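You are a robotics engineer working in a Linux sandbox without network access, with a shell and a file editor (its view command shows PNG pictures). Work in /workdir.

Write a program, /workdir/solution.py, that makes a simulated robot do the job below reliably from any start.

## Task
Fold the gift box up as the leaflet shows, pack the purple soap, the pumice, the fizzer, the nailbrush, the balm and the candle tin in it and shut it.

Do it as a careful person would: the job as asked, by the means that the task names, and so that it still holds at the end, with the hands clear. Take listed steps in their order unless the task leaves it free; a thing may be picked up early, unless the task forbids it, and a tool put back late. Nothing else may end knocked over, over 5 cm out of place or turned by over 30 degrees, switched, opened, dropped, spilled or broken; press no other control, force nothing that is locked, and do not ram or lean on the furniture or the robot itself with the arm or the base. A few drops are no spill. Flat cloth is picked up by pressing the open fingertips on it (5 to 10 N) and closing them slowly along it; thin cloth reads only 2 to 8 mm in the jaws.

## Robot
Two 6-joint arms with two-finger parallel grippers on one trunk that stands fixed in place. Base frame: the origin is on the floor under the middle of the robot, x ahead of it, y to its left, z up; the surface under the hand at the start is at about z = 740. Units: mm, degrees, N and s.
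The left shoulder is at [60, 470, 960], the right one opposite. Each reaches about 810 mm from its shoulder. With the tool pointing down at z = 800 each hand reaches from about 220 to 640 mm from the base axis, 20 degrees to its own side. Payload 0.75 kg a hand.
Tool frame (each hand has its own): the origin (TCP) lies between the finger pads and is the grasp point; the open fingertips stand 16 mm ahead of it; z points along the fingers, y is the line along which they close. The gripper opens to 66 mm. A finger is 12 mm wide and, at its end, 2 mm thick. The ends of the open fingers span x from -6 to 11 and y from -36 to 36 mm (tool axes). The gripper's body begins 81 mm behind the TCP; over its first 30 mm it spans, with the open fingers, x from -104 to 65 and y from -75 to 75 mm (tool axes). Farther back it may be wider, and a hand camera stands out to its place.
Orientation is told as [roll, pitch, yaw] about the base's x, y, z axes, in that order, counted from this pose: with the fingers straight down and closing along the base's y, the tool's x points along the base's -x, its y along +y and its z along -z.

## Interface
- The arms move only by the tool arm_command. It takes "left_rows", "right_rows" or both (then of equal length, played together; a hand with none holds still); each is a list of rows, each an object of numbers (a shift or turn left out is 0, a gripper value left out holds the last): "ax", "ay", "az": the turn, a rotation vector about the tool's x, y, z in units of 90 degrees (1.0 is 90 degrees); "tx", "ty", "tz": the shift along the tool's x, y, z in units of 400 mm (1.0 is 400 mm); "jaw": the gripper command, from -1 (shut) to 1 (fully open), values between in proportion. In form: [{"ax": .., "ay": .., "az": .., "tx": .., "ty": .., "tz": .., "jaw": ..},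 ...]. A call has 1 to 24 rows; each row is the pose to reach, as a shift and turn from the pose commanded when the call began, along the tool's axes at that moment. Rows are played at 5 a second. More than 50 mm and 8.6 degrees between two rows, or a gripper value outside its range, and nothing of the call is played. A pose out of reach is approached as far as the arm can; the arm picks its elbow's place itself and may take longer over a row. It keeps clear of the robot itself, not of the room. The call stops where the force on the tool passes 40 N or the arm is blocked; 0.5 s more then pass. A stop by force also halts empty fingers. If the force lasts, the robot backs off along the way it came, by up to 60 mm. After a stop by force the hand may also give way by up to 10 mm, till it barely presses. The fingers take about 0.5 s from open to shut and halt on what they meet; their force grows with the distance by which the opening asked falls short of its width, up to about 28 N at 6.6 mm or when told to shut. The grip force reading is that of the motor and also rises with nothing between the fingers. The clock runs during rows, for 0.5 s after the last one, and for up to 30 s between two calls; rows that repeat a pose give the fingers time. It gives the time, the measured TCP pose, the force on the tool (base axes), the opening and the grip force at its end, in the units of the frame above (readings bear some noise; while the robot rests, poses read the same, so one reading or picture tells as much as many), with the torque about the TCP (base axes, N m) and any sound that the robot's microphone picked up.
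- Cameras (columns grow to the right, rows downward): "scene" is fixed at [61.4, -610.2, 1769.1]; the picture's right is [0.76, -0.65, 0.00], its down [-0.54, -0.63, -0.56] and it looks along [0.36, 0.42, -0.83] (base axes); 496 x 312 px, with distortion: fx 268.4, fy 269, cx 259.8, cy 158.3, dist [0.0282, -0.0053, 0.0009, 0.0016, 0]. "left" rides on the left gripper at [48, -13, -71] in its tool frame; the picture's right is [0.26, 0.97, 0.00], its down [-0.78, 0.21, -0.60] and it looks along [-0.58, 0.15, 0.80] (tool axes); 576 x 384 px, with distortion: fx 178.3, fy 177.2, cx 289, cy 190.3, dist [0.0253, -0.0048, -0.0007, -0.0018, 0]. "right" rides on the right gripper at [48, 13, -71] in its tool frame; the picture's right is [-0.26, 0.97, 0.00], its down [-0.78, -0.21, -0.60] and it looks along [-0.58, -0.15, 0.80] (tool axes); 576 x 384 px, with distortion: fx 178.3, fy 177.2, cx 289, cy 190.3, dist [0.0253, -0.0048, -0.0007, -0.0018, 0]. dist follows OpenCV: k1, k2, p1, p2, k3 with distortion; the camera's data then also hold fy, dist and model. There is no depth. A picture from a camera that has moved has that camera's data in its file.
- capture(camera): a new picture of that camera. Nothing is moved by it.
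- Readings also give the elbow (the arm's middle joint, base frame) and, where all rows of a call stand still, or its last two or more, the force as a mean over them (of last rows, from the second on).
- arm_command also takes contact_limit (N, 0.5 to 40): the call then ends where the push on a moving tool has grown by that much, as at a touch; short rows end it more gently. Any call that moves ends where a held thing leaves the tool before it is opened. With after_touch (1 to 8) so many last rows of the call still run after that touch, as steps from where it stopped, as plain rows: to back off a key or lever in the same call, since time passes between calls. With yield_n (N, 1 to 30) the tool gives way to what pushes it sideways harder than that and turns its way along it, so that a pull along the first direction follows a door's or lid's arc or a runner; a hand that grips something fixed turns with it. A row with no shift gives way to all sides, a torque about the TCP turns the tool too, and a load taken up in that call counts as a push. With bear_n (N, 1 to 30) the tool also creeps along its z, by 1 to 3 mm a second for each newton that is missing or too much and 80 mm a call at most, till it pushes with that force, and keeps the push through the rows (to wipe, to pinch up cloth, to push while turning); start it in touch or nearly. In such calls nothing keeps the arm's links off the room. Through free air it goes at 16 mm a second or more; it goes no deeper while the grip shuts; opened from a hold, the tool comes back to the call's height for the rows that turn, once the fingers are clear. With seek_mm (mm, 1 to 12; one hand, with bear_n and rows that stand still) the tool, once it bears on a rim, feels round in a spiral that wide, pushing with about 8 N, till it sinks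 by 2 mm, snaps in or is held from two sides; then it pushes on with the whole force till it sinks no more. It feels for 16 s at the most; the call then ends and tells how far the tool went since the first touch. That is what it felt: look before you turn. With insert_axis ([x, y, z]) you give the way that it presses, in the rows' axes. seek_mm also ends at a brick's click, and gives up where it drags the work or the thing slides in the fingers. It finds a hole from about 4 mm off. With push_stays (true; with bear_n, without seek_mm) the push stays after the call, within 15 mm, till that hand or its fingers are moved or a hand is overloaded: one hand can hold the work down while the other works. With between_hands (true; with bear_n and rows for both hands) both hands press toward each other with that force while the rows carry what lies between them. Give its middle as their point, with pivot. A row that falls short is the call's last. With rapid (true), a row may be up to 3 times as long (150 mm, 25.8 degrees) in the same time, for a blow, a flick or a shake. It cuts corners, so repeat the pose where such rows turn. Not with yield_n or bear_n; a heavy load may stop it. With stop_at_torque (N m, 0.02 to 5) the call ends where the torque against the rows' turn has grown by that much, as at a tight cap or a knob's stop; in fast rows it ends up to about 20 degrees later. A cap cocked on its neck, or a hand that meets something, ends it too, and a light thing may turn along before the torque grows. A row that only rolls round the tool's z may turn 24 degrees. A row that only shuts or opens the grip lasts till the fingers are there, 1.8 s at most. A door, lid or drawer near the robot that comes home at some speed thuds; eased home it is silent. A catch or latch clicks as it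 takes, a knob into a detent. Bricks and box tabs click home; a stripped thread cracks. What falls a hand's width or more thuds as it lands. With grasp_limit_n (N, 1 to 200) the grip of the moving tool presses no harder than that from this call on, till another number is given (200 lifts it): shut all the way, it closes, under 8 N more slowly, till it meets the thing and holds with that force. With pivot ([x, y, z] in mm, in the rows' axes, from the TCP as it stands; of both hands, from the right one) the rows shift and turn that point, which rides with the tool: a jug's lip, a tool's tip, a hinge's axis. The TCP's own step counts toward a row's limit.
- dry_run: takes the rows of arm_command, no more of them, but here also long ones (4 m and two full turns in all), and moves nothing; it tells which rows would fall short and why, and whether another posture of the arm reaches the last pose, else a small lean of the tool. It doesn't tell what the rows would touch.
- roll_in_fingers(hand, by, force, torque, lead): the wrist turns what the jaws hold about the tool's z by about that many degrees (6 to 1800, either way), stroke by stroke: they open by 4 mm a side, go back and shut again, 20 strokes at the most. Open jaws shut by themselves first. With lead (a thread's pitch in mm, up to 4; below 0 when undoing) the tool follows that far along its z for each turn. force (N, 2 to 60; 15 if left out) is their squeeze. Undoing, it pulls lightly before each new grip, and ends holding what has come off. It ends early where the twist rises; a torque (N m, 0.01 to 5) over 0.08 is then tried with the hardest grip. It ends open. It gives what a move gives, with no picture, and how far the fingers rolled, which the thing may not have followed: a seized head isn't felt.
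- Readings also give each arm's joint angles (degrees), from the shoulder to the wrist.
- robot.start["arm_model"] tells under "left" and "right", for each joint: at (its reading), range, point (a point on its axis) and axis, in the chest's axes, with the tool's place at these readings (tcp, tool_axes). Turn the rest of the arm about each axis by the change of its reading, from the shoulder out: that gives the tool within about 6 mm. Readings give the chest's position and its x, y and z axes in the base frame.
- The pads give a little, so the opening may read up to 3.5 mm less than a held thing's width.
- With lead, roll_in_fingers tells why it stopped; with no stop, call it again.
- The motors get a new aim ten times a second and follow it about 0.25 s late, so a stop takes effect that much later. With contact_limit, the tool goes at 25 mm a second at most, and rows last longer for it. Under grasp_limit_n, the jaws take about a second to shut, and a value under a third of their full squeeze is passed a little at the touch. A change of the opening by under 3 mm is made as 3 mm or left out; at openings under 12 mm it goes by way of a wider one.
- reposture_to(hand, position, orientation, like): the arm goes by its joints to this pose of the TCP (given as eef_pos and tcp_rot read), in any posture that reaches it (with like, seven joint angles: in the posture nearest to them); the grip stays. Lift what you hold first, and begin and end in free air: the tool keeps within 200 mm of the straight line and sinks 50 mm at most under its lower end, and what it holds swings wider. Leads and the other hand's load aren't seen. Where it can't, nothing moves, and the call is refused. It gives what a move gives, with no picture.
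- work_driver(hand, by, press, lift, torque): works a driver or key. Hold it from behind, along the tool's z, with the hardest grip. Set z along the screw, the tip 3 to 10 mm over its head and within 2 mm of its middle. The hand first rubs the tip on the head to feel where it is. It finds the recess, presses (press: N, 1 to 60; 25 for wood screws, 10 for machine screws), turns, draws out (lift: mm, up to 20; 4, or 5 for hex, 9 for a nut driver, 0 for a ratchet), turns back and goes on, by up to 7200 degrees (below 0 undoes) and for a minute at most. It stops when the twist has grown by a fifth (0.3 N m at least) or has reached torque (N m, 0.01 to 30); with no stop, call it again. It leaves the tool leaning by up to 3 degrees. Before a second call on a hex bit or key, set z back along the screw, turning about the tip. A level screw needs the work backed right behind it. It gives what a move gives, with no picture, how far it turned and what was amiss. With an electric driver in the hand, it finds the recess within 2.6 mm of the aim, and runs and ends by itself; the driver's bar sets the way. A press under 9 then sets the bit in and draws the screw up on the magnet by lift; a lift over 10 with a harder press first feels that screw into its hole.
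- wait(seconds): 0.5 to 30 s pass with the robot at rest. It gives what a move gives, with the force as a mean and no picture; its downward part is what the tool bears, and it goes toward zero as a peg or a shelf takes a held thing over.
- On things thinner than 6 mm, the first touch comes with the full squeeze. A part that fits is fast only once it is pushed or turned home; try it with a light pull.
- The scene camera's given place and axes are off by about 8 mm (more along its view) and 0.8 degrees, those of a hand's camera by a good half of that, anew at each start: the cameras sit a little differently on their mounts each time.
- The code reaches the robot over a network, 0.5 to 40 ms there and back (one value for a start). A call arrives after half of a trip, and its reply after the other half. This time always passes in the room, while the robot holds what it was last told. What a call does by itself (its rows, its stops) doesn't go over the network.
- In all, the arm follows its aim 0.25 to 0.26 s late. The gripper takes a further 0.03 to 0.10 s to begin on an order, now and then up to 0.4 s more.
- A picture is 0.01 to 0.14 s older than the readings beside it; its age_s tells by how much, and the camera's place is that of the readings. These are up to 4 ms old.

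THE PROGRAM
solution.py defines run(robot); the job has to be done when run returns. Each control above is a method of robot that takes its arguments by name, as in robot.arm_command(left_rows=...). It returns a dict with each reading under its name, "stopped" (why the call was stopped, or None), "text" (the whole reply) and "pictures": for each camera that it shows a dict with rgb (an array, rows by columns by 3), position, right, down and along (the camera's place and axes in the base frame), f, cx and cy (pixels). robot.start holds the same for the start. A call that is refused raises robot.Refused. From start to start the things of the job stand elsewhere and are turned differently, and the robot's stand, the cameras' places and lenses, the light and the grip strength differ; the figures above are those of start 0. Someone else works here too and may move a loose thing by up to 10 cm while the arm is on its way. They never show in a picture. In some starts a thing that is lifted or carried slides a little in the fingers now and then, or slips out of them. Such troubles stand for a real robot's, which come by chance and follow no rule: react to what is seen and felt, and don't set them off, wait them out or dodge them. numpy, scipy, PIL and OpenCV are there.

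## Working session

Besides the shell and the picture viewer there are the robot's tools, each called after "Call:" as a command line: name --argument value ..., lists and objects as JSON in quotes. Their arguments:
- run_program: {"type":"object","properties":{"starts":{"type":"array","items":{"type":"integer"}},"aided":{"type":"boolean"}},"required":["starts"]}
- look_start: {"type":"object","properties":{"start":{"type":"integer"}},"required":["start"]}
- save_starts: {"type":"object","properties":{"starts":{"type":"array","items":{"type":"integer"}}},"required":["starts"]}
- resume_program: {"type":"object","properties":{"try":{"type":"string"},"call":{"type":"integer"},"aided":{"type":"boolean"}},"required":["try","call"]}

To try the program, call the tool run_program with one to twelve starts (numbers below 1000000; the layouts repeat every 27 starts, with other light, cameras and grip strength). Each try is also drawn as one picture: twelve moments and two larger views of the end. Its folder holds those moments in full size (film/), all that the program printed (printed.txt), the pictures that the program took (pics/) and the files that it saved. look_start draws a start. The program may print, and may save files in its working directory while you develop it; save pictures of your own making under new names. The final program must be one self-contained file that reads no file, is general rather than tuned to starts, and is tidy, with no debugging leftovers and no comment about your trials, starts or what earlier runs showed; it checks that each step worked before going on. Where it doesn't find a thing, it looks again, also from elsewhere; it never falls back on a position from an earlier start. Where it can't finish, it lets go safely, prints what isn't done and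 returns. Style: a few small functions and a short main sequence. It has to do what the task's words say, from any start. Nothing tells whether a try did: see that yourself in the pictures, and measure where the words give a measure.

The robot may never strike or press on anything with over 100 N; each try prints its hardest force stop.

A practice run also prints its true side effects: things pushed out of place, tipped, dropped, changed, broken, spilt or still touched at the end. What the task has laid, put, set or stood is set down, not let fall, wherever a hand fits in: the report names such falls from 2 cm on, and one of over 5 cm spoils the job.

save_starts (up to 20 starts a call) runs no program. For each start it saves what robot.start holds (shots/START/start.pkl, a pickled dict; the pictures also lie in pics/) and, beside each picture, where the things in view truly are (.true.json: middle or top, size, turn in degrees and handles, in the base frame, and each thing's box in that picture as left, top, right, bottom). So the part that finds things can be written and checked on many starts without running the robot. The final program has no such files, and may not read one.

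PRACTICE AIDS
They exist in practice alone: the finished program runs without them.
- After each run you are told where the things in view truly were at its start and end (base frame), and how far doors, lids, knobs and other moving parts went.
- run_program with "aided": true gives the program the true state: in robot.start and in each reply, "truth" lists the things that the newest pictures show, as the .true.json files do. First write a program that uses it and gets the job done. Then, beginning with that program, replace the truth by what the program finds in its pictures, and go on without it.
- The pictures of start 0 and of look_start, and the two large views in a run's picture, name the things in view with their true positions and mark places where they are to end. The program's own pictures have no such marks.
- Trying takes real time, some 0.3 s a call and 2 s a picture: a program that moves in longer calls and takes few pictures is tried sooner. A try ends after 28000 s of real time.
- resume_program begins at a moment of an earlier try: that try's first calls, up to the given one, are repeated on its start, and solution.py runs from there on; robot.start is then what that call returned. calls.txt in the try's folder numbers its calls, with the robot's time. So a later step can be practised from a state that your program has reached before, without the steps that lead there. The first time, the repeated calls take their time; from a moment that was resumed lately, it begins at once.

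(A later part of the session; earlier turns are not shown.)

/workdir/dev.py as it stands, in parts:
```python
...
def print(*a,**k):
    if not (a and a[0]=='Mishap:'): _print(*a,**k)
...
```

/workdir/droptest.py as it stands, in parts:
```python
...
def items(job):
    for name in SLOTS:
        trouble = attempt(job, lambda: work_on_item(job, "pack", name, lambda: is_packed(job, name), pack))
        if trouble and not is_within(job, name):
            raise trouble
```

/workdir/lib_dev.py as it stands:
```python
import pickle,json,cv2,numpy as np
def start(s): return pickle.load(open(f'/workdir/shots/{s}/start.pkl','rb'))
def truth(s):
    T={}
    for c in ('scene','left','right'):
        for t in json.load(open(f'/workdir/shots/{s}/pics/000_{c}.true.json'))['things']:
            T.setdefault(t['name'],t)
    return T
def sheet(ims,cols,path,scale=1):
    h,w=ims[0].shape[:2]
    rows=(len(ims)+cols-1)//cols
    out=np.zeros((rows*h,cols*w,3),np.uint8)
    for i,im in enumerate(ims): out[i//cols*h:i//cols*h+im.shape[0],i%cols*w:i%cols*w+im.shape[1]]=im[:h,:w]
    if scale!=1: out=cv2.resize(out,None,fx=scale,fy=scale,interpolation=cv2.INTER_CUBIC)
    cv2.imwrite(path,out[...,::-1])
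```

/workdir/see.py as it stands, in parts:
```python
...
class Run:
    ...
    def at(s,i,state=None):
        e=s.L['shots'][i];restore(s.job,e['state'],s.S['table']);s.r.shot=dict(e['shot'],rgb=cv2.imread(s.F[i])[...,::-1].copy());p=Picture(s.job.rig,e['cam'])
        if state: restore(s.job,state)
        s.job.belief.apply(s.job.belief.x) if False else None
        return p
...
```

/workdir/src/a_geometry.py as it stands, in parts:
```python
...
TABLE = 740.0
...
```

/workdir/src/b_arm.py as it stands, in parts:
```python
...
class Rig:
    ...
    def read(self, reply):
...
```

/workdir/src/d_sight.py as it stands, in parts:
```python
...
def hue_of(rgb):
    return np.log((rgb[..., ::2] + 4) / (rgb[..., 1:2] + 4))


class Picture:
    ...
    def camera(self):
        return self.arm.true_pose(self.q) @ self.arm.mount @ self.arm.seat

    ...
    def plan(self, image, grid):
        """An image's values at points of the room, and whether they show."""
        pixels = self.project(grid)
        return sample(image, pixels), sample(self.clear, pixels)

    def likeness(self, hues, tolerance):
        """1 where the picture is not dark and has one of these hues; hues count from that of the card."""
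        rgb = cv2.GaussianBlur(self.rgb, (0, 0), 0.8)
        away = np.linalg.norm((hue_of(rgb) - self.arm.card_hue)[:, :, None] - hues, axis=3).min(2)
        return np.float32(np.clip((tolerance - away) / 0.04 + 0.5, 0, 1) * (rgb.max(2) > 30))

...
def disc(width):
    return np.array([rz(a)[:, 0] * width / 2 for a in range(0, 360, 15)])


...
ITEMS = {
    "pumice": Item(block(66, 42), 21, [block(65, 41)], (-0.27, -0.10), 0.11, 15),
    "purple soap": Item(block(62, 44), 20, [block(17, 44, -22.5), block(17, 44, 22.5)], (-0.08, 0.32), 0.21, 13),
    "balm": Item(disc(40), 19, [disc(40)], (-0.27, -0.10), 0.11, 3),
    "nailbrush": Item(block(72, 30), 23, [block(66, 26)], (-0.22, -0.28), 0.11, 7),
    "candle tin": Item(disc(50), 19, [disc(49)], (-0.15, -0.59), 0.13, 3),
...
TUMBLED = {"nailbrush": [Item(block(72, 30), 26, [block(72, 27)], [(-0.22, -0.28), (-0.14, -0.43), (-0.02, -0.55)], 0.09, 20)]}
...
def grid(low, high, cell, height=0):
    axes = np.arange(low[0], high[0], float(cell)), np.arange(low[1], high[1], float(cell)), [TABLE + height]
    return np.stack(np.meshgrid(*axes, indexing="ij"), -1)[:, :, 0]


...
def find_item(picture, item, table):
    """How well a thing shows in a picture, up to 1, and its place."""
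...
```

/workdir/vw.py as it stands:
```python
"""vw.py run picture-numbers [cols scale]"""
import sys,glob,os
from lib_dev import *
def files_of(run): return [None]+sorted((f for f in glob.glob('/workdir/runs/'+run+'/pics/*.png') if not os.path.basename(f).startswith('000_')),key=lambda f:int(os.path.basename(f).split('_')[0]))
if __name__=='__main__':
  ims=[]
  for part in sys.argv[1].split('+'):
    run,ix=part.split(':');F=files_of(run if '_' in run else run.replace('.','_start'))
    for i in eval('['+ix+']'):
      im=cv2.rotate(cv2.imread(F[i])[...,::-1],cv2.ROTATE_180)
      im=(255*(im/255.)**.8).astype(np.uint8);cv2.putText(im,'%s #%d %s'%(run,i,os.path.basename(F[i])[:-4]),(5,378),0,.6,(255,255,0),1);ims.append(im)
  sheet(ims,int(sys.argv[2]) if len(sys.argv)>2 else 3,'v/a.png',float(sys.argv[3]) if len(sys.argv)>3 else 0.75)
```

```bash
cd /workdir; cat src/g_pack.py src/h_main.py
```

```text
# ---------------------------------------------------------------- moving the things

# In the box: a thing's place across it, and the heading along which the fingers hold it there.
# The first three share one half of the box, the last three the other.
SLOTS = {"pumice": (43, 0), "purple soap": (-7, 0), "balm": (-52, 90), "nailbrush": (3, 0), "candle tin": (-43, 90), "fizzer": (46, 90)}


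def width_of(name):
    return np.ptp(ITEMS[name].outline[:, 1])


def outline_in_box(job, name):
    return tf(inv(job.box.place) @ job.items[name], ITEMS[name].outline)


def is_within(job, name):
    return name in job.items and abs(outline_in_box(job, name).mean(0)[:2]).max() < 85


def is_packed(job, name):
    """Whether a thing was laid in the box, not dropped, and leaves room for the wings and the flap."""
    return name in job.laid and (abs(outline_in_box(job, name)[:, :2] - [0, 4]) < [80, 83]).all()


def raised_card(box):
    """Points along the edges of the panels that stand up."""
    points = np.concatenate([tf(box.panel(name), OUTLINE[1][OUTLINE[0] == k]) for k, name in enumerate(NAMES)])
    return points[points[:, 2] > TABLE + 20]


def clash(job, name):
    """A measure of how much the box or the other things are in the way of a hand that takes a thing and sets out for a pose."""
    tops = [tf(place, ITEMS[other].outline * share + [0, 0, ITEMS[other].height])
            for other, place in job.items.items() if other != name for share in (1, 0.5)]
    tree, hand = cKDTree(np.concatenate([raised_card(job.box), *tops])), hand_points(min(OPEN, width_of(name) + 12))

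    def measure(grip, goal):
        poses = [raised(grip, 15 * k) for k in range(3)] + [between(raised(grip, 45), goal, f) for f in np.linspace(0, 0.75, 6)]
        return 2 * np.isfinite(tree.query([tf(T, hand) for T in poses], distance_upper_bound=10)[0]).sum()

    return measure


def gripping_item(place, way, floor=0):
    """The hand astride a thing, turned, tilted and leaning so, with its lowest fingertip on the floor."""
    turn, tilt, lean = way
    height = floor + OPEN / 2 * np.sin(np.radians(abs(lean))) + 5 * np.sin(np.radians(abs(tilt)))
    return tool_at(place[:3, 3] + [0, 0, height], straddling(heading(place[:3, 0]) + turn, lean, tilt))


def item_ways(name, tilts=(0,), leans=(0,), skews=(0,)):
    turns = [(turn, 0) for turn in range(0, 360, 30)] if is_round(ITEMS[name]) else [(90 * flip + s, s) for flip in FLIPS for s in skews]
    return [((turn, tilt, lean), 0.4 * abs(tilt) + 0.16 * lean ** 2 + abs(skew)) for turn, skew in turns for tilt in tilts for lean in leans]


def eyeing(grip):
    """The pose over a grip from which the thing is in view."""
    return raised(grip @ pose(p=(0, 0, -70)), 45)


def take(job, side, name, way, floor=0):
    """Come over a thing, look at it again, grip it and lift it."""
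    rig, arm, before = job.rig, job.rig.arms[side], job.items[name]
    job.laid.discard(name)
    rig.travel(jaw={side: min(OPEN, width_of(name) + (12 if floor else 24))}, **{side: eyeing(gripping_item(before, way))})
    if not job.spot(name, [Picture(rig, side)], 0.42) or np.linalg.norm((job.items[name] - before)[:2, 3]) > 25:
        raise Trouble("the %s does not lie where it did" % name)
    turn = wrapped(heading(job.items[name][:3, 0]) - heading(before[:3, 0]), 180) * (not is_round(ITEMS[name]))
    grip = gripping_item(on_table(*job.items[name][:2, 3], heading(before[:3, 0]) + turn), way, floor)
    rig.follow(side, [raised(grip, 40), raised(grip, 30)], 30)
    rig.follow(side, [raised(grip, 10)])
    if arm.lag() > 5:
        raise Trouble("a finger came down on the %s" % name)
    level, held = rig.land(side, grip, fingertip(), 0), raised(grip, 6 - abs(way[2]) / 2.2)
    rig.follow(side, [raised(held, level)] * 2)
    rig.follow(side, [raised(held, level)] * 4, jaw=[0], limit=22)
    note("take", name, side, way, "level %.1f w %.1f" % (level, arm.width))
    must_hold(arm, name)
    outline = tf(job.items[name], ITEMS[name].outline) + [0, 0, floor]
    arm.load = tf(inv(held), np.r_[outline, outline + [0, 0, ITEMS[name].height]])
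    rig.follow(side, [raised(grip, 45)], 15)
    must_hold(arm, name)


def must_hold(arm, name):
    if not 15 < arm.width < width_of(name) + 8:
        raise Trouble("the %s is not held well" % name)


def set_down(job, side, name, grip, place):
    """Lower the thing into its place and let go."""
    must_hold(job.rig.arms[side], name)
    job.rig.follow(side, [raised(grip, 36)], 20)
    must_hold(job.rig.arms[side], name)
    job.rig.put_down(side)
    job.items[name] = place
    job.rig.follow(side, [eyeing(grip)], 30)


def card_gap(box, point):
    """How far a point is from the folded box, or from the flat blank wherever it may yet be taken."""
    if box.angle["front"] > 45:
        return np.linalg.norm((raised_card(box) - point)[:, :2], axis=1).min() - 20
    places = [between(box.place, home(box, "sides"), f) for f in np.linspace(0, 1, 6)] + [home(box, key) for key in HOMES]
    return min(np.linalg.norm((tf(place, OUTLINE[1]) - point)[:, :2], axis=1).min() for place in places)


def is_handy(job, point):
    """Whether a thing there is out of the box's way and can be taken from straight above."""
    reach = min(np.linalg.norm((point - shoulder(side))[:2]) for side in SIGN)
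    return point[0] > 265 and reach < 565 and job.rig.gap(point[None])[0] > 95 and card_gap(job.box, point) > 80


def drag(job, name):
    """Press the fingertips on a thing that no grip gets at, and draw it toward where the hands have room."""
    rig, top = job.rig, job.items[name][:3, 3] + [0, 0, ITEMS[name].height]
    goal = top + 70 * unit([430, 450 * np.sign(top[1]), top[2]] - top)

    def stroke(side, tilt, swing, roll):
        turn = rz(heading(top - shoulder(side)) + swing)
        return [tool_at(point, turn @ ry(-a) @ DOWN @ rz(roll)) for point, a in ((top, tilt), (goal, 0.55 * tilt))]

    side, (start, end) = choose(rig, lambda side: [
        ([raised(path[0], 90), *path], 0.3 * abs(way[0]), 0, 8, path)
        for way in itertools.product(range(-24, 57, 4), (-20, 0, 20), range(0, 360, 45)) for path in [stroke(side, *way)]])
    rig.travel(jaw={side: 0}, **{side: raised(start, 90)})
    rig.follow(side, [raised(start, 25)], 25)
    level = rig.land(side, start, fingertip(), 7)
    peek(job, side, "on top %.1f" % level)
    rig.follow(side, [(raised(end, level), down(7))], 8)
    let_go(job, side)
    job.seek(name)


def park(job, name):
    """Put a thing down on bare table toward the end where it lies, as far from the others as can be."""
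    rig, place = job.rig, job.items[name]
    others = cKDTree([p[:3, 3] for other, p in job.items.items() if other != name])
    row = [np.array([x, y * np.sign(place[1, 3]), TABLE]) for x in range(280, 621, 20) for y in (490, 510)]
    spots = [(min(others.query(p)[0], 130) - 0.02 * np.linalg.norm(p - place[:3, 3]), p) for p in row
             if is_handy(job, p) and others.query(p)[0] > 75 and rig.table.is_bare(p + [0, 40 * np.sign(p[1]), 0])]
    spots = sorted(spots, key=lambda s: -s[0])[:8:2]

    def options(side):
        for (merit, spot), (way, cost) in itertools.product(spots, ways):
            turn = heading(spot - shoulder(side)) - heading(place[:3, 3] - shoulder(side))
            target = on_table(*spot[:2], heading(place[:3, 0]) + turn)
            grip, end = gripping_item(place, way), gripping_item(target, way)
            past_lid = [pose(p=(0, spot[1] - place[1, 3], 45)) @ grip] if job.box.angle["back"] > 10 else []
            path = past_lid + [raised(end, 45)]
            if rig.arms[side].reaches(grip):
                poses = [eyeing(grip), grip, raised(grip, 70), *past_lid, end, raised(end, 70)]
                yield poses, cost - 0.5 * merit + brushing(grip, path[0]), OPEN, 24, (way, path, target)

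    ways, brushing = item_ways(name, range(-40, 41, 10), (-23, -17, -9, 0, 9, 17, 23), (-24, -12, 0, 12, 24)), clash(job, name)
    try:
        side, (way, path, target) = choose(rig, options)
    except NoRoom:
        return drag(job, name)
    take(job, side, name, way)
    rig.follow(side, path, 25)
    set_down(job, side, name, gripping_item(target, way), target)


def slot(job, name):
    """A thing's place in the box; those on the lid's side of the table go to the back."""
    if not job.halves:
        first, second = np.split(np.array([outline_in_box(job, other)[:, 1].mean() for other in SLOTS]), 2)
        job.halves = dict(zip(SLOTS, np.repeat([44, -35] if first.sum() > second.sum() else [-35, 44], 3)))
    return job.box.place @ pose(rz(SLOTS[name][1] + 90), (SLOTS[name][0], job.halves[name], 0))


def pack(job, name):
    """Carry a thing low, round the raised lid, into its place in the box."""
    rig, box, place = job.rig, job.box, job.items[name]
    (u, v), within, brushing = outline_in_box(job, name).mean(0)[:2], is_within(job, name), clash(job, name)
    if not (within or is_handy(job, place[:3, 3])):
        park(job, name)
        job.expect(["back"], [0], [14])
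        return job.review()
    near = -148 * np.sign(box.place[0, 0])
    lane = [(0.75 * near, 420, 60), (near, 320, 74), (near, 200, 78), (0.87 * near, 90, 78)]
    corners = [] if within else lane if v > 100 else [(np.clip(u, -50, 50), -160, 72)]

    def route(flip, turn):
        """Above the table, above the walls, and on the floor of the box."""
        R = ry(-13 * (v > 100)) @ straddling(box.yaw() + 90 - 90 * flip)
        end = gripping_item(slot(job, name), (turn, 0, 0), CARD)
        return [tool_at(box.point(*corner), R) for corner in corners] + [raised(end, 70), end]

    def options(side):
        grips = [(gripping_item(place, way), way) for way, _ in item_ways(name)]
        return [([eyeing(grip), grip, *path, eyeing(path[-1])],
                 0.05 * np.linalg.norm(untwist(inv(grip) @ path[0])[3:]) + brushing(grip, path[0]), width_of(name), 60, (way, flip, turn))
                for flip in FLIPS for turn in (90, 270) for path in [route(flip, turn)] for grip, way in grips
                if np.linalg.norm(untwist(inv(path[0]) @ path[-1])[3:]) < 100]

    side, (way, flip, turn) = choose(rig, options)
    take(job, side, name, way, CARD * within)
    rig.follow(side, [raised(rig.arms[side].goal(), 28 * within)] + route(flip, turn)[:-1], 25)
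    job.belief.loosen(3, {})
    job.belief.fit(Picture(rig, side))
    set_down(job, side, name, route(flip, turn)[-1], slot(job, name))
    job.laid.add(name)
    picture = Picture(rig, side)
    job.belief.loosen(3, {})
    job.belief.fit(picture)
    job.spot(name, [picture])
    rig.follow(side, [raised(T, 40) for T in route(flip, turn)[-3::-1]], 40)

# ---------------------------------------------------------------- the job

# Where the hands have room for each kind of work, for a blank whose lid lies to the left.
HOMES = {"sides": (395, -70, 0), "back ears": (365, 25, 0), "front ears": (365, -25, 0), "front": (398, -45, 0),
         "lid": (410, -10, -3), "packing": (402, 6, -9)}


def home(box, key):
    x, y, yaw = HOMES[key]
    return on_table(x, y, yaw) if box.place[0, 0] > 0 else on_table(x, -y, 180 - yaw)


def is_home(box, key, limits):
    """Whether the box is within these limits of a home: across, along and in its turn."""
    return (abs(untwist(inv(box.place) @ home(box, key))[[0, 1, 5]]) < limits).all()


def attempt(job, act):
    """Try a step; gives the trouble that ended it, if any, with the hands freed."""
    try:
        act()
    except Trouble as trouble:
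        note("no room" if isinstance(trouble, NoRoom) else "TROUBLE", trouble)
        if not isinstance(trouble, NoRoom):
            print("Mishap:", trouble)
        job.rig.free()
        return trouble


def make_room(job, place):
    """Move the box, with whatever lies in it, to one of its homes."""
    move = carry if max(map(job.box.angle.get, SIDES)) > PRISED else slide
    contents = {name: inv(job.box.place) @ job.items[name] for name in job.items if is_within(job, name)}
    attempt(job, lambda: move(job, home(job.box, place)))
    job.review()
    job.items.update({name: job.box.place @ spot for name, spot in contents.items()})


def work_on_box(job, what, place, done, act):
    """Do a step until it shows as done; where the hands lack room, the box is moved."""
    job.wary = True
    for _ in range(7):
        if done():
            return
        mark(job, what)
        trouble = attempt(job, act)
        job.review()
        if isinstance(trouble, NoRoom):
            make_room(job, place)
    if not done():
        raise Trouble("could not " + what)


def work_on_item(job, what, name, done, act):
    """Move a thing until it shows where it belongs; after a mishap it is looked for anew."""
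    job.wary = True
    if name not in job.items:
        job.seek(name)
    for _ in range(7):
        if done():
            return
        mark(job, what + " " + name)
        trouble = attempt(job, lambda: act(job, name))
        if isinstance(trouble, NoRoom) and act is pack:
            make_room(job, "packing")
        elif trouble:
            job.seek(name)
    if not done():
        raise Trouble("could not %s the %s" % (what, name))


def bend(job, name, place, goal, press=0):
    """Prise a panel up, fold it and iron its crease, as far as it takes to make it stay at the goal."""
    angle = job.box.angle

    def act():
        if angle[name] < PRISED:
            lever(job, name)
        elif angle[name] < 65:
            fold(job, name)
        else:
            iron(job, name, 158, press)

    work_on_box(job, "fold up the " + name, place, lambda: angle[name] >= goal, act)


def clear_table(job):
    for name in sorted(ITEMS, key=lambda name: -job.items[name][0, 3] if name in job.items else 0):
        work_on_item(job, "put aside", name, lambda: is_handy(job, job.items[name][:3, 3]), park)


def fold_sides(job):
    box = job.box
    work_on_box(job, "prise up a side", "sides", lambda: max(map(box.angle.get, SIDES)) > PRISED, lambda: lever(job, *SIDES))
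    if max(map(box.angle.get, SIDES)) < 65:
        work_on_box(job, "straighten the blank", "sides", lambda: is_home(box, "sides", (20, 40, 8)), lambda: carry(job, home(box, "sides")))
    for goal, name in itertools.product((PRISED, 82), SIDES):
        bend(job, name, "sides", goal, 11)


def fold_front(job):
    angle = job.box.angle

    def act():
        if angle["front"] < 18:
            bend(job, "inner", "front", PRISED)
        roll_front(job)

    bend(job, "inner", "front", PRISED)
    for end in ("back", "front"):
        for name in (end + " ear+", end + " ear-"):
            work_on_box(job, "fold in the " + name, end + " ears", lambda: angle[name] > 75, lambda: fold_ear(job, name))
    work_on_box(job, "roll the front wall", "front", lambda: job.rig.clicks >= 2, act)


def fold_lid(job):
    angle = job.box.angle

    def act():
        if min(map(angle.get, WINGS)) < 75:
            for goal, name in itertools.product((PRISED, 86), WINGS):
                bend(job, name, "lid", goal, 5)
        raise_back(job)

    bend(job, "flap", "lid", 65)
    work_on_box(job, "raise the back wall", "lid", lambda: angle["back"] > 24, act)


def pack_things(job):
    for _ in range(3):
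        if not is_home(job.box, "packing", (14, 18, 5)):
            make_room(job, "packing")
    for name in SLOTS:
        trouble = attempt(job, lambda: work_on_item(job, "pack", name, lambda: is_packed(job, name), pack))
        if trouble and not is_within(job, name):
            raise trouble


def shut_box(job):
    angle = job.box.angle
    work_on_box(job, "shut the lid", "packing", lambda: angle["back"] + angle["lid"] > 175,
                lambda: shut_lid(job) if angle["back"] > 10 else raise_back(job))


STEPS = [Job.survey, clear_table, fold_sides, fold_front, fold_lid, pack_things, shut_box]


def run(robot):
    job = Job(robot)
    for k, step in enumerate(STEPS):
        if all(attempt(job, lambda: step(job)) for _ in range(2)):
            print("Not done:", ", ".join(left.__name__.replace("_", " ") for left in STEPS[k:]))
            break
    attempt(job, job.rig.travel)
```

```bash
cd /workdir; cat dev.py; cat > /tmp/d1.py <<'E'
import sys
sys.path.insert(0,'/workdir')
exec(open('/workdir/see.py').read())
R=Run('092.412')
print(len(R.L['shots']))
for i in range(128,len(R.L['shots'])):
    p=R.at(i)
    th=[t for t in R.L['shots'][i]['things'] if 'candle' in t['name']] if isinstance(R.L['shots'][i]['things'],list) else R.L['shots'][i]['things']
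    if i==128: print(th if isinstance(th,list) else {k:v for k,v in th.items() if 'candle' in k})
    c=np.array([313,-430,TABLE+19.])
    pts=c+disc(30)
    rgb,clear=p.plan(p.rgb,pts)
    s,pl=find_item(p,ITEMS['candle tin'],R.job.rig.table)
    print(i,p.arm.side,'clear %.2f'%clear.mean(),'rgb',np.median(rgb,0).round(),'hue',(np.median(hue_of(rgb),0)-p.arm.card_hue).round(2),'score %.2f'%s,pl[:2,3].round(), 'eye',p.camera()[:3,3].round())
E
python3 /tmp/d1.py
```

```text
"""dev harness: loads src/*.py into one namespace, logs belief against truth"""
import glob,pickle,sys,time,copy,traceback,os
import numpy as np
np.set_printoptions(precision=1,suppress=True,linewidth=250)
SPY=None
def short(a):
    if isinstance(a,np.ndarray) and a.shape==(4,4): return '(%.0f,%.0f,%.0f)'%(a[0,3],a[1,3],heading(a[:3,0]))
    if isinstance(a,(float,np.floating)): return '%.2f'%a if abs(a)<1 else '%.0f'%a
    if isinstance(a,(tuple,list)): return '('+','.join(map(short,a))+')'
    return str(a)
_print=print
def print(*a,**k):
    if not (a and a[0]=='Mishap:'): _print(*a,**k)
def note(*a):
    if SPY: SPY.say(' '.join(map(short,a)))
for f in sorted(glob.glob(os.environ.get('SRC','/workdir/src')+'/*.py')): exec(compile(open(f).read(),f,'exec'))
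TRUE={'front wall':'front','wall top':'rim','inner wall':'inner','back wall':'back','lid':'lid','lid flap':'flap'}
for a,m in (('left','-'),('right','+')):
    TRUE.update({a+' side':'side'+m,a+' lid wing':'wing'+m,a+' back ear':'back ear'+m,a+' front ear':'front ear'+m})
def abbr(k): return k.replace('front ear','fe').replace('back ear','be').replace('side','s').replace('wing','w')
def dump(job):
    r=job.rig
    return pickle.dumps(dict(arms={k:a.__dict__ for k,a in r.arms.items()},rig=dict(ceiling=r.ceiling,clicks=r.clicks),box=job.box.__dict__,belief=dict(x=job.belief.x,cover=job.belief.cover,rivals=[tuple(r) for r in job.belief.rivals]),job={k:{n:tuple(i) for n,i in v.items()} if k=='shapes' else v for k,v in job.__dict__.items() if k not in('rig','box','belief')}))
def restore(job,b,table=None):
    d=pickle.loads(b)
    for k,a in d['arms'].items(): job.rig.arms[k].__dict__.update(a)
    job.rig.__dict__.update(d['rig']);job.box.__dict__.update(d['box']);job.belief.__dict__.update(d['belief']);job.__dict__.update(d['job'])
    job.belief.rivals=[Rival(*r) for r in d['belief'].get('rivals',[(job.belief.x,job.belief.cover)])]
    job.shapes={k:Item(*v) for k,v in job.__dict__.get('shapes',ITEMS).items()}
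    if table: job.rig.table=Table.__new__(Table);job.rig.table.__dict__.update(table)
class Spy:
    def __init__(s,robot):
        s._r=robot;s.start=robot.start;s.Refused=getattr(robot,'Refused',Exception);s.n=0;s.marks={};s.fits=[];s.things={};s.ang={};s.fresh=set();s.trace=[];s.clock=0;s.job=None;s.npic=0;s.f=open('log.txt','w');s.last='';s.take(robot.start)
    def say(s,t): s.f.write('%4d %4.0f %s\n'%(s.n,s.clock,t));s.f.flush()
    def take(s,r):
        if 'clock' in r: s.clock=r['clock']
        if r.get('truth'):
            s.fresh=set()
            for t in r['truth']:
                n=t['name'].replace('gift box ','');s.things[n]=t;s.fresh.add(TRUE.get(n,n))
                if n in TRUE: s.ang[TRUE[n]]=t["now"]
        for l in r.get('text','').split('\n'):
            if 'heard' in l: s.say('! '+l[:150])
    def __getattr__(s,name):
        def call(**kw):
            r=getattr(s._r,name)(**kw);s.n+=1;s.take(r)
            if 'clock' in r and s.job: s.trace.append((s.n,name,{k:np.r_[a.aim,a.bias,a.offset,a.flex] for k,a in s.job.rig.arms.items()},{k:v for k,v in r.items() if k not in('pictures','truth','text')}))
            if name=='capture':
                s.npic+=1;c=kw['camera'];r['pictures'][c]['index']=s.npic;p=r['pictures'][c]
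                s.shots[s.npic]=dict(cam=c,call=s.n,shot={k:v for k,v in p.items() if k!='rgb'},ang=dict(s.ang),fresh=set(s.fresh),things=dict(s.things),state=dump(s.job))
            return r
        return call
    def place(s):
        b=s.things.get('gift box');return on_table(*b['centre'][:2],b['yaw']) if b else np.eye(4)
    def truth(s):
        b=s.things.get('gift box',{})
        return '%s%s%s '%('' if 'gift box' in s.fresh else '?',short(s.place()),' tilt%s'%b['tilt'] if b.get('tilt') else '')+' '.join('%s=%.0f'%(abbr(k),v) for k,v in s.ang.items() if abs(v)>1.5 and k in s.fresh)
    def save(s):
        t=s.job.rig.table
        pickle.dump(dict(marks=s.marks,table=t and t.__dict__),open('states.pkl','wb'));pickle.dump(dict(shots=s.shots,fits=s.fits,trace=s.trace),open('log.pkl','wb'))
def mark(job,what):
    s=SPY;s.marks[s.n]=(what,dump(job),dict(s.ang),dict(s.things));s.last=what
    s.say('== %s | box %s %s'%(what,short(job.box.place),' '.join('%s=%.0f'%(abbr(k),v) for k,v in job.box.angle.items() if abs(v)>1.5)))
def load(arm,tip): return np.linalg.lstsq(arm.compliance(arm.q,tip),arm.aim+arm.bias-arm.q,rcond=None)[0]
def peek(job,side,tag):
    s=SPY;s.capture(camera=side);a=job.rig.arms[side];F=s.place();tip=fingertip()
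    s.say('peek %s #%d %s | %s p%s e%s L%s w%.1f'%(tag,s.npic,s.truth(),side,tf(inv(F)@a.now(),tip).round(0),F[:3,:3].T@(tf(a.now(),tip)-tf(a.goal(),tip)),F[:3,:3].T@load(a,tip),a.width))
_fit=Belief.fit
def fit(B,picture,fingers=False):
    s=SPY
    if not s: return _fit(B,picture,fingers)
    before=dump(s.job);ok=_fit(B,picture,fingers);i=picture.shot.get('index',0);who=sys._getframe(1).f_code.co_name
    s.fits.append(dict(index=i,state=before,fingers=fingers,ok=ok,who=who,after=dump(s.job)))
    e=s.shots[i];b=e['things'].get('gift box');sd=np.sqrt(np.diag(B.cover));o='fit %s #%d %s %s%s %s'%(who,i,picture.arm.side[0],'ok' if ok else 'BAD',' BAFFLED'*int(B.baffled),max(B.last)[1:])
    if not fingers and b:
        T=on_table(*b['centre'][:2],b['yaw']);o+=' err%s%s%s'%(short(on_table(*(B.box.place-T)[:2,3],B.box.yaw()-b['yaw'])),'' if 'gift box' in e['fresh'] else '?',' tilt%s'%b['tilt'] if b.get('tilt') else '')
        for k in NAMES[1:]:
            d=B.box.angle[k]-e['ang'].get(k,0)
            if k in s.job.creases or (abs(d)>4 and k in e['fresh']): o+=' %s=%.0f~%.1f/%.0f%s'%(abbr(k),B.box.angle[k],sd[B.ANGLES+NAMES.index(k)-1],e['ang'].get(k,0),'' if k in e['fresh'] else '?')
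    if len(B.rivals)>1 and s.job.creases: o+=' R'+' '.join('%.0f:%.0f'%(r.x[B.ANGLES+NAMES.index(s.job.creases[0])-1],r.tally-B.rivals[0].tally) for r in B.rivals[1:])
    s.say(o);return ok
Belief.fit=fit
_spot=Job.spot
def spot(job,name,pictures,*least):
    global note
    keep=note;seen=[];note=lambda *a:seen.append(a) if a[0]=='spot' else keep(*a)
    try: ok=_spot(job,name,pictures,*least)
    finally: note=keep
    s=SPY;t=s.things.get(name);b=max([a for a in seen if not ok or a[3] is job.items[name]],key=lambda a:a[2])
    s.say('spot %s %s %.2f %s #%d true %s%s%s'%(name,'ok' if ok else 'BAD',b[2],short(b[3]),s.npic,t and short(on_table(*t['centre'][:2],t['yaw'])),'' if name in s.fresh else '?',t and ' z%.0f tilt%s'%(t['centre'][2],t.get('tilt'))))
    return ok
Job.spot=spot
def session(steps=None,resume=None):
    def run(robot):
        global SPY
        s=SPY=Spy(robot);s.shots={}
        if resume: s.start=dict(s.start,pictures=pickle.load(open('/workdir/shots/0/start.pkl','rb'))['pictures'])
        job=s.job=Job(s);t0=time.process_time()
        if resume and resume[0]:
            d=pickle.load(open('/workdir/runs/%s/states.pkl'%resume[0],'rb'));s.n=resume[1];what,b,ang,things=d['marks'][max(k for k in d['marks'] if k<=s.n)];restore(job,b,d['table']);s.ang={**ang,**s.ang};s.things={**things,**s.things}
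            if s.n not in d['marks']:
                for n,_,A,_ in pickle.load(open('/workdir/runs/%s/log.pkl'%resume[0],'rb'))['trace']:
                    for k,a in job.rig.arms.items():
                        if n<=s.n: a.aim,a.bias,a.offset,a.flex=A[k].reshape(4,6);a.told=a.command();a.jaw=s.start[k+'_width']
            clicks=job.rig.clicks;job.rig.read(s.start);job.rig.clicks=clicks
        try:
            for step in steps or STEPS: step(job)
            print('DONE',end=' ')
        except Exception as e:
            s.say(traceback.format_exc()[-900:]);print('FAILED at',s.last,':',repr(e)[:100],end=' ')
        try: steps or job.rig.free();steps or job.rig.travel()
        except Exception as e: s.say(repr(e))
        print('t=%.0f cpu=%.0f'%(s.clock,time.process_time()-t0));s.save()
    return run
147
{'candle tin': {'name': 'candle tin', 'centre': [296.0, -430.0, 749.0], 'size': [50.0, 50.0, 19.0], 'yaw': 162.0, 'tilt': 0, 'foot_top_z': [740.0, 759.0]}}
128 right clear 0.00 rgb [134.  96.  75.] hue [-0.  -0.3] score 0.09 [ 767. -642.] eye [ 574. -475.  952.]
129 right clear 0.00 rgb [80. 55. 42.] hue [ 0.  -0.3] score 0.11 [240. -61.] eye [380. -75. 911.]
130 right clear 0.00 rgb [121.  82.  57.] hue [ 0.1 -0.3] score 0.06 [377.  32.] eye [382. -73. 956.]
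131 right clear 1.00 rgb [151. 100.  67.] hue [ 0.  -0.4] score 0.38 [ 285. -428.] eye [ 272. -476.  953.]
132 right clear 1.00 rgb [131.  89.  60.] hue [ 0.  -0.4] score 0.88 [ 284. -429.] eye [ 272. -477. 1040.]
133 right clear 1.00 rgb [141.  94.  64.] hue [ 0.  -0.4] score 0.79 [ 286. -428.] eye [ 269. -476.  952.]
134 right clear 0.00 rgb [91. 62. 43.] hue [ 0.  -0.4] score 0.04 [765. 654.] eye [316.  -1. 910.]
135 right clear 1.00 rgb [232. 198. 119.] hue [-0.2 -0.6] score 0.06 [221. -56.] eye [ 316.   -1. 1043.]
136 left clear 0.00 rgb [40. 38. 38.] hue [-0.3 -0.1] score 0.05 [394. 499.] eye [ 208.  404. 1045.]
137 right clear 1.00 rgb [242. 219. 130.] hue [-0.2 -0.6] score 0.34 [ 303. -430.] eye [ 210. -403. 1050.]
138 left clear 0.00 rgb [65. 41. 64.] hue [0.1 0.3] score 0.06 [545. 328.] eye [ 397.  409. 1046.]
139 right clear 0.00 rgb [144. 105.  85.] hue [-0.  -0.2] score 0.04 [ 818. -476.] eye [ 399. -409. 1051.]
140 left clear 0.00 rgb [208. 151. 162.] hue [0. 0.] score 0.09 [750. 555.] eye [ 443.  348. 1009.]
141 right clear 0.00 rgb [129.  88.  60.] hue [ 0.  -0.4] score 0.05 [ 798. -457.] eye [ 442. -350. 1014.]
142 left clear 1.00 rgb [189. 154.  97.] hue [-0.1 -0.5] score 0.04 [665. 654.] eye [ 355.  573. 1044.]
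143 right clear 1.00 rgb [244. 229. 142.] hue [-0.3 -0.5] score 0.21 [ 304. -429.] eye [ 352. -573. 1051.]
144 left clear 1.00 rgb [220. 196. 128.] hue [-0.2 -0.4] score 0.07 [541. 301.] eye [ 551.  261. 1037.]
145 right clear 0.00 rgb [35. 26. 22.] hue [-0.1 -0.2] score 0.07 [ 548. -298.] eye [ 549. -264. 1041.]
146 left clear 1.00 rgb [215. 182. 120.] hue [-0.2 -0.5] score 0.06 [315. 149.] eye [ 383.  301. 1045.]
```

```bash
cd /workdir; cat > /tmp/d1.py <<'E'
import sys
sys.path.insert(0,'/workdir')
exec(open('/workdir/see.py').read())
np.set_printoptions(precision=2)
R=Run('092.412')
ims=[]
for i in (131,132,133,135,137,143):
    p=R.at(i)
    th=R.L['shots'][i]['things']['candle tin']
    c=np.array([*th['centre'][:2],TABLE+19.])
    s,pl=find_item(p,ITEMS['candle tin'],R.job.rig.table)
    c2=np.r_[pl[:2,3],TABLE+19] if i!=135 else c
    pts=np.concatenate([c2+disc(d) for d in (10,20,30)])
    rgb,clear=p.plan(p.rgb,pts)
    print(i,th['centre'],'rgb',np.median(rgb,0).round(),'hue',(np.median(hue_of(rgb),0)-p.arm.card_hue),'score %.2f'%s,pl[:2,3].round(), 'eye',p.camera()[:3,3].round())
    g=grid(c2-60,c2+60,0.5,19)
    a,cl=p.plan(p.rgb,g);b,_=p.plan(p.likeness(ITEMS['candle tin'].hue,ITEMS['candle tin'].tolerance),g)
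    ims.append(np.vstack([np.uint8(a*(0.5+0.5*cl[...,None])),np.uint8(np.dstack([b]*3)*255)]))
cv2.imwrite('v/a.png',np.hstack(ims)[...,::-1])
E
python3 /tmp/d1.py
```

```text
131 [296.0, -430.0, 749.0] rgb [253. 240. 145.] hue [-0.29 -0.55] score 0.38 [ 285. -428.] eye [ 272. -476.  953.]
132 [296.0, -430.0, 749.0] rgb [246. 212. 128.] hue [-0.19 -0.55] score 0.88 [ 284. -429.] eye [ 272. -477. 1040.]
133 [296.0, -430.0, 749.0] rgb [252. 228. 137.] hue [-0.24 -0.55] score 0.79 [ 286. -428.] eye [ 269. -476.  952.]
135 [313.0, -430.0, 749.0] rgb [242. 208. 126.] hue [-0.2  -0.53] score 0.06 [221. -56.] eye [ 316.   -1. 1043.]
137 [313.0, -430.0, 749.0] rgb [252. 244. 148.] hue [-0.31 -0.53] score 0.34 [ 303. -430.] eye [ 210. -403. 1050.]
143 [313.0, -430.0, 749.0] rgb [252. 246. 154.] hue [-0.32 -0.5 ] score 0.21 [ 304. -429.] eye [ 352. -573. 1051.]
```

View /workdir/v/a.png

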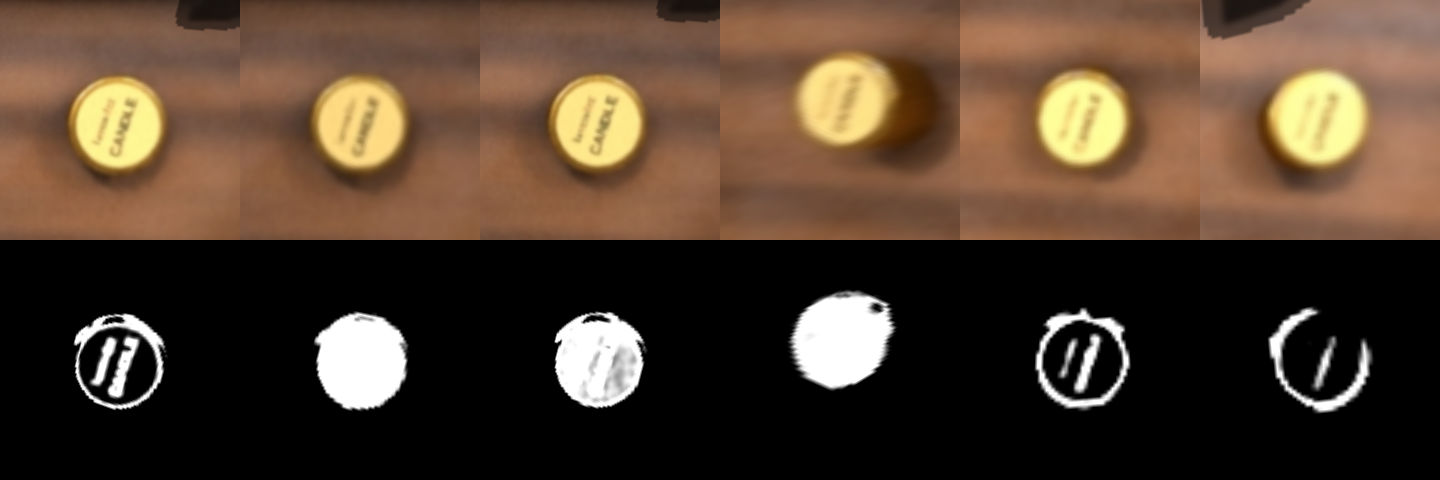

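```bash
cd /workdir; grep -n "nailbrush" runs/092_start422/log.txt | tail -8; cat > /tmp/d2.py <<'E'
import sys
sys.path.insert(0,'/workdir')
exec(open('/workdir/see.py').read())
np.set_printoptions(precision=2)
R=Run('092.422')
ims=[]
n=len(R.L['shots'])
for i in range(n-17,n+1):
    p=R.at(i)
    th=R.L['shots'][i]['things']['nailbrush']
    c=np.array([*th['centre'][:2],TABLE+26.])
    pts=np.concatenate([c+disc(d) for d in (5,10,15)])
    rgb,clear=p.plan(p.rgb,pts)
    if clear.mean()<.3: continue
    it=TUMBLED['nailbrush'][0]
    s0,pl0=find_item(p,ITEMS['nailbrush'],R.job.rig.table)
    s,pl=find_item(p,it,R.job.rig.table)
    print(i,th['centre'],th['yaw'],th['tilt'],'score %.2f'%s0,pl0[:2,3].round(),'score %.2f'%s,pl[:2,3].round(), 'eye',p.camera()[:3,3].round())
    g=grid(c-60,c+60,0.6,26)
    a,cl=p.plan(p.rgb,g);b,_=p.plan(p.likeness(it.hue,it.tolerance),g)
    ims.append(np.vstack([np.uint8(a*(0.5+0.5*cl[...,None]))[:200,:200],np.uint8(np.dstack([b]*3)*255)[:200,:200]]))
cv2.imwrite('v/a.png',np.hstack(ims[-8:])[...,::-1])
E
python3 /tmp/d2.py
```

```text
33:  53   59 spot nailbrush ok 0.76 (693,-380,123) #25 true (687,-382,-55) z751 tilt0
34:  59   69 take nailbrush right (-90,-20,-9) level -1.1 w 29.4
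285: 737 1280 == pack nailbrush | box (395,-4,-169) front=88 rim=92 inner=92 back=33 flap=78 s+=90 w+=92 be+=90 fe+=90 s-=89 w-=88 be-=91 fe-=82
287: 741 1288 spot nailbrush ok 0.77 (621,-490,114) #149 true (618,-492,-66) z751 tilt0
288: 747 1296 take nailbrush right (90,0,0) level -0.2 w 29.2
292: 783 1340 spot nailbrush BAD 0.47 (282,-160,123) #162 true (283,-159,-53) z754 tilt110
293: 783 1340 TROUBLE the nailbrush is not to be seen
309:<run_path>.Trouble: the nailbrush is not to be seen
145 [618.0, -492.0, 751.0] -66.0 0 score 0.39 [253. -15.] score 0.11 [201.  50.] eye [377.  74. 949.]
146 [618.0, -492.0, 751.0] -66.0 0 score 0.22 [235. 396.] score 0.13 [ 258. -665.] eye [326. 428. 948.]
149 [618.0, -492.0, 751.0] -66.0 0 score 0.72 [ 621. -491.] score 0.77 [ 621. -490.] eye [ 616. -450.  939.]
150 [283.0, -159.0, 754.0] -53.0 110 score 0.30 [ 276. -151.] score 0.47 [ 282. -160.] eye [ 258.  -78. 1023.]
157 [283.0, -159.0, 754.0] -53.0 110 score 0.23 [244. 541.] score 0.07 [620. 607.] eye [ 355.  571. 1041.]
158 [283.0, -159.0, 754.0] -53.0 110 score 0.18 [ 229. -488.] score 0.07 [ 376. -665.] eye [ 353. -561. 1036.]
160 [283.0, -159.0, 754.0] -53.0 110 score 0.07 [ 145. -342.] score 0.17 [ 188. -179.] eye [ 547. -259. 1025.]
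161 [283.0, -159.0, 754.0] -53.0 110 score 0.25 [234. 280.] score 0.08 [317. 131.] eye [ 384.  298. 1044.]
```

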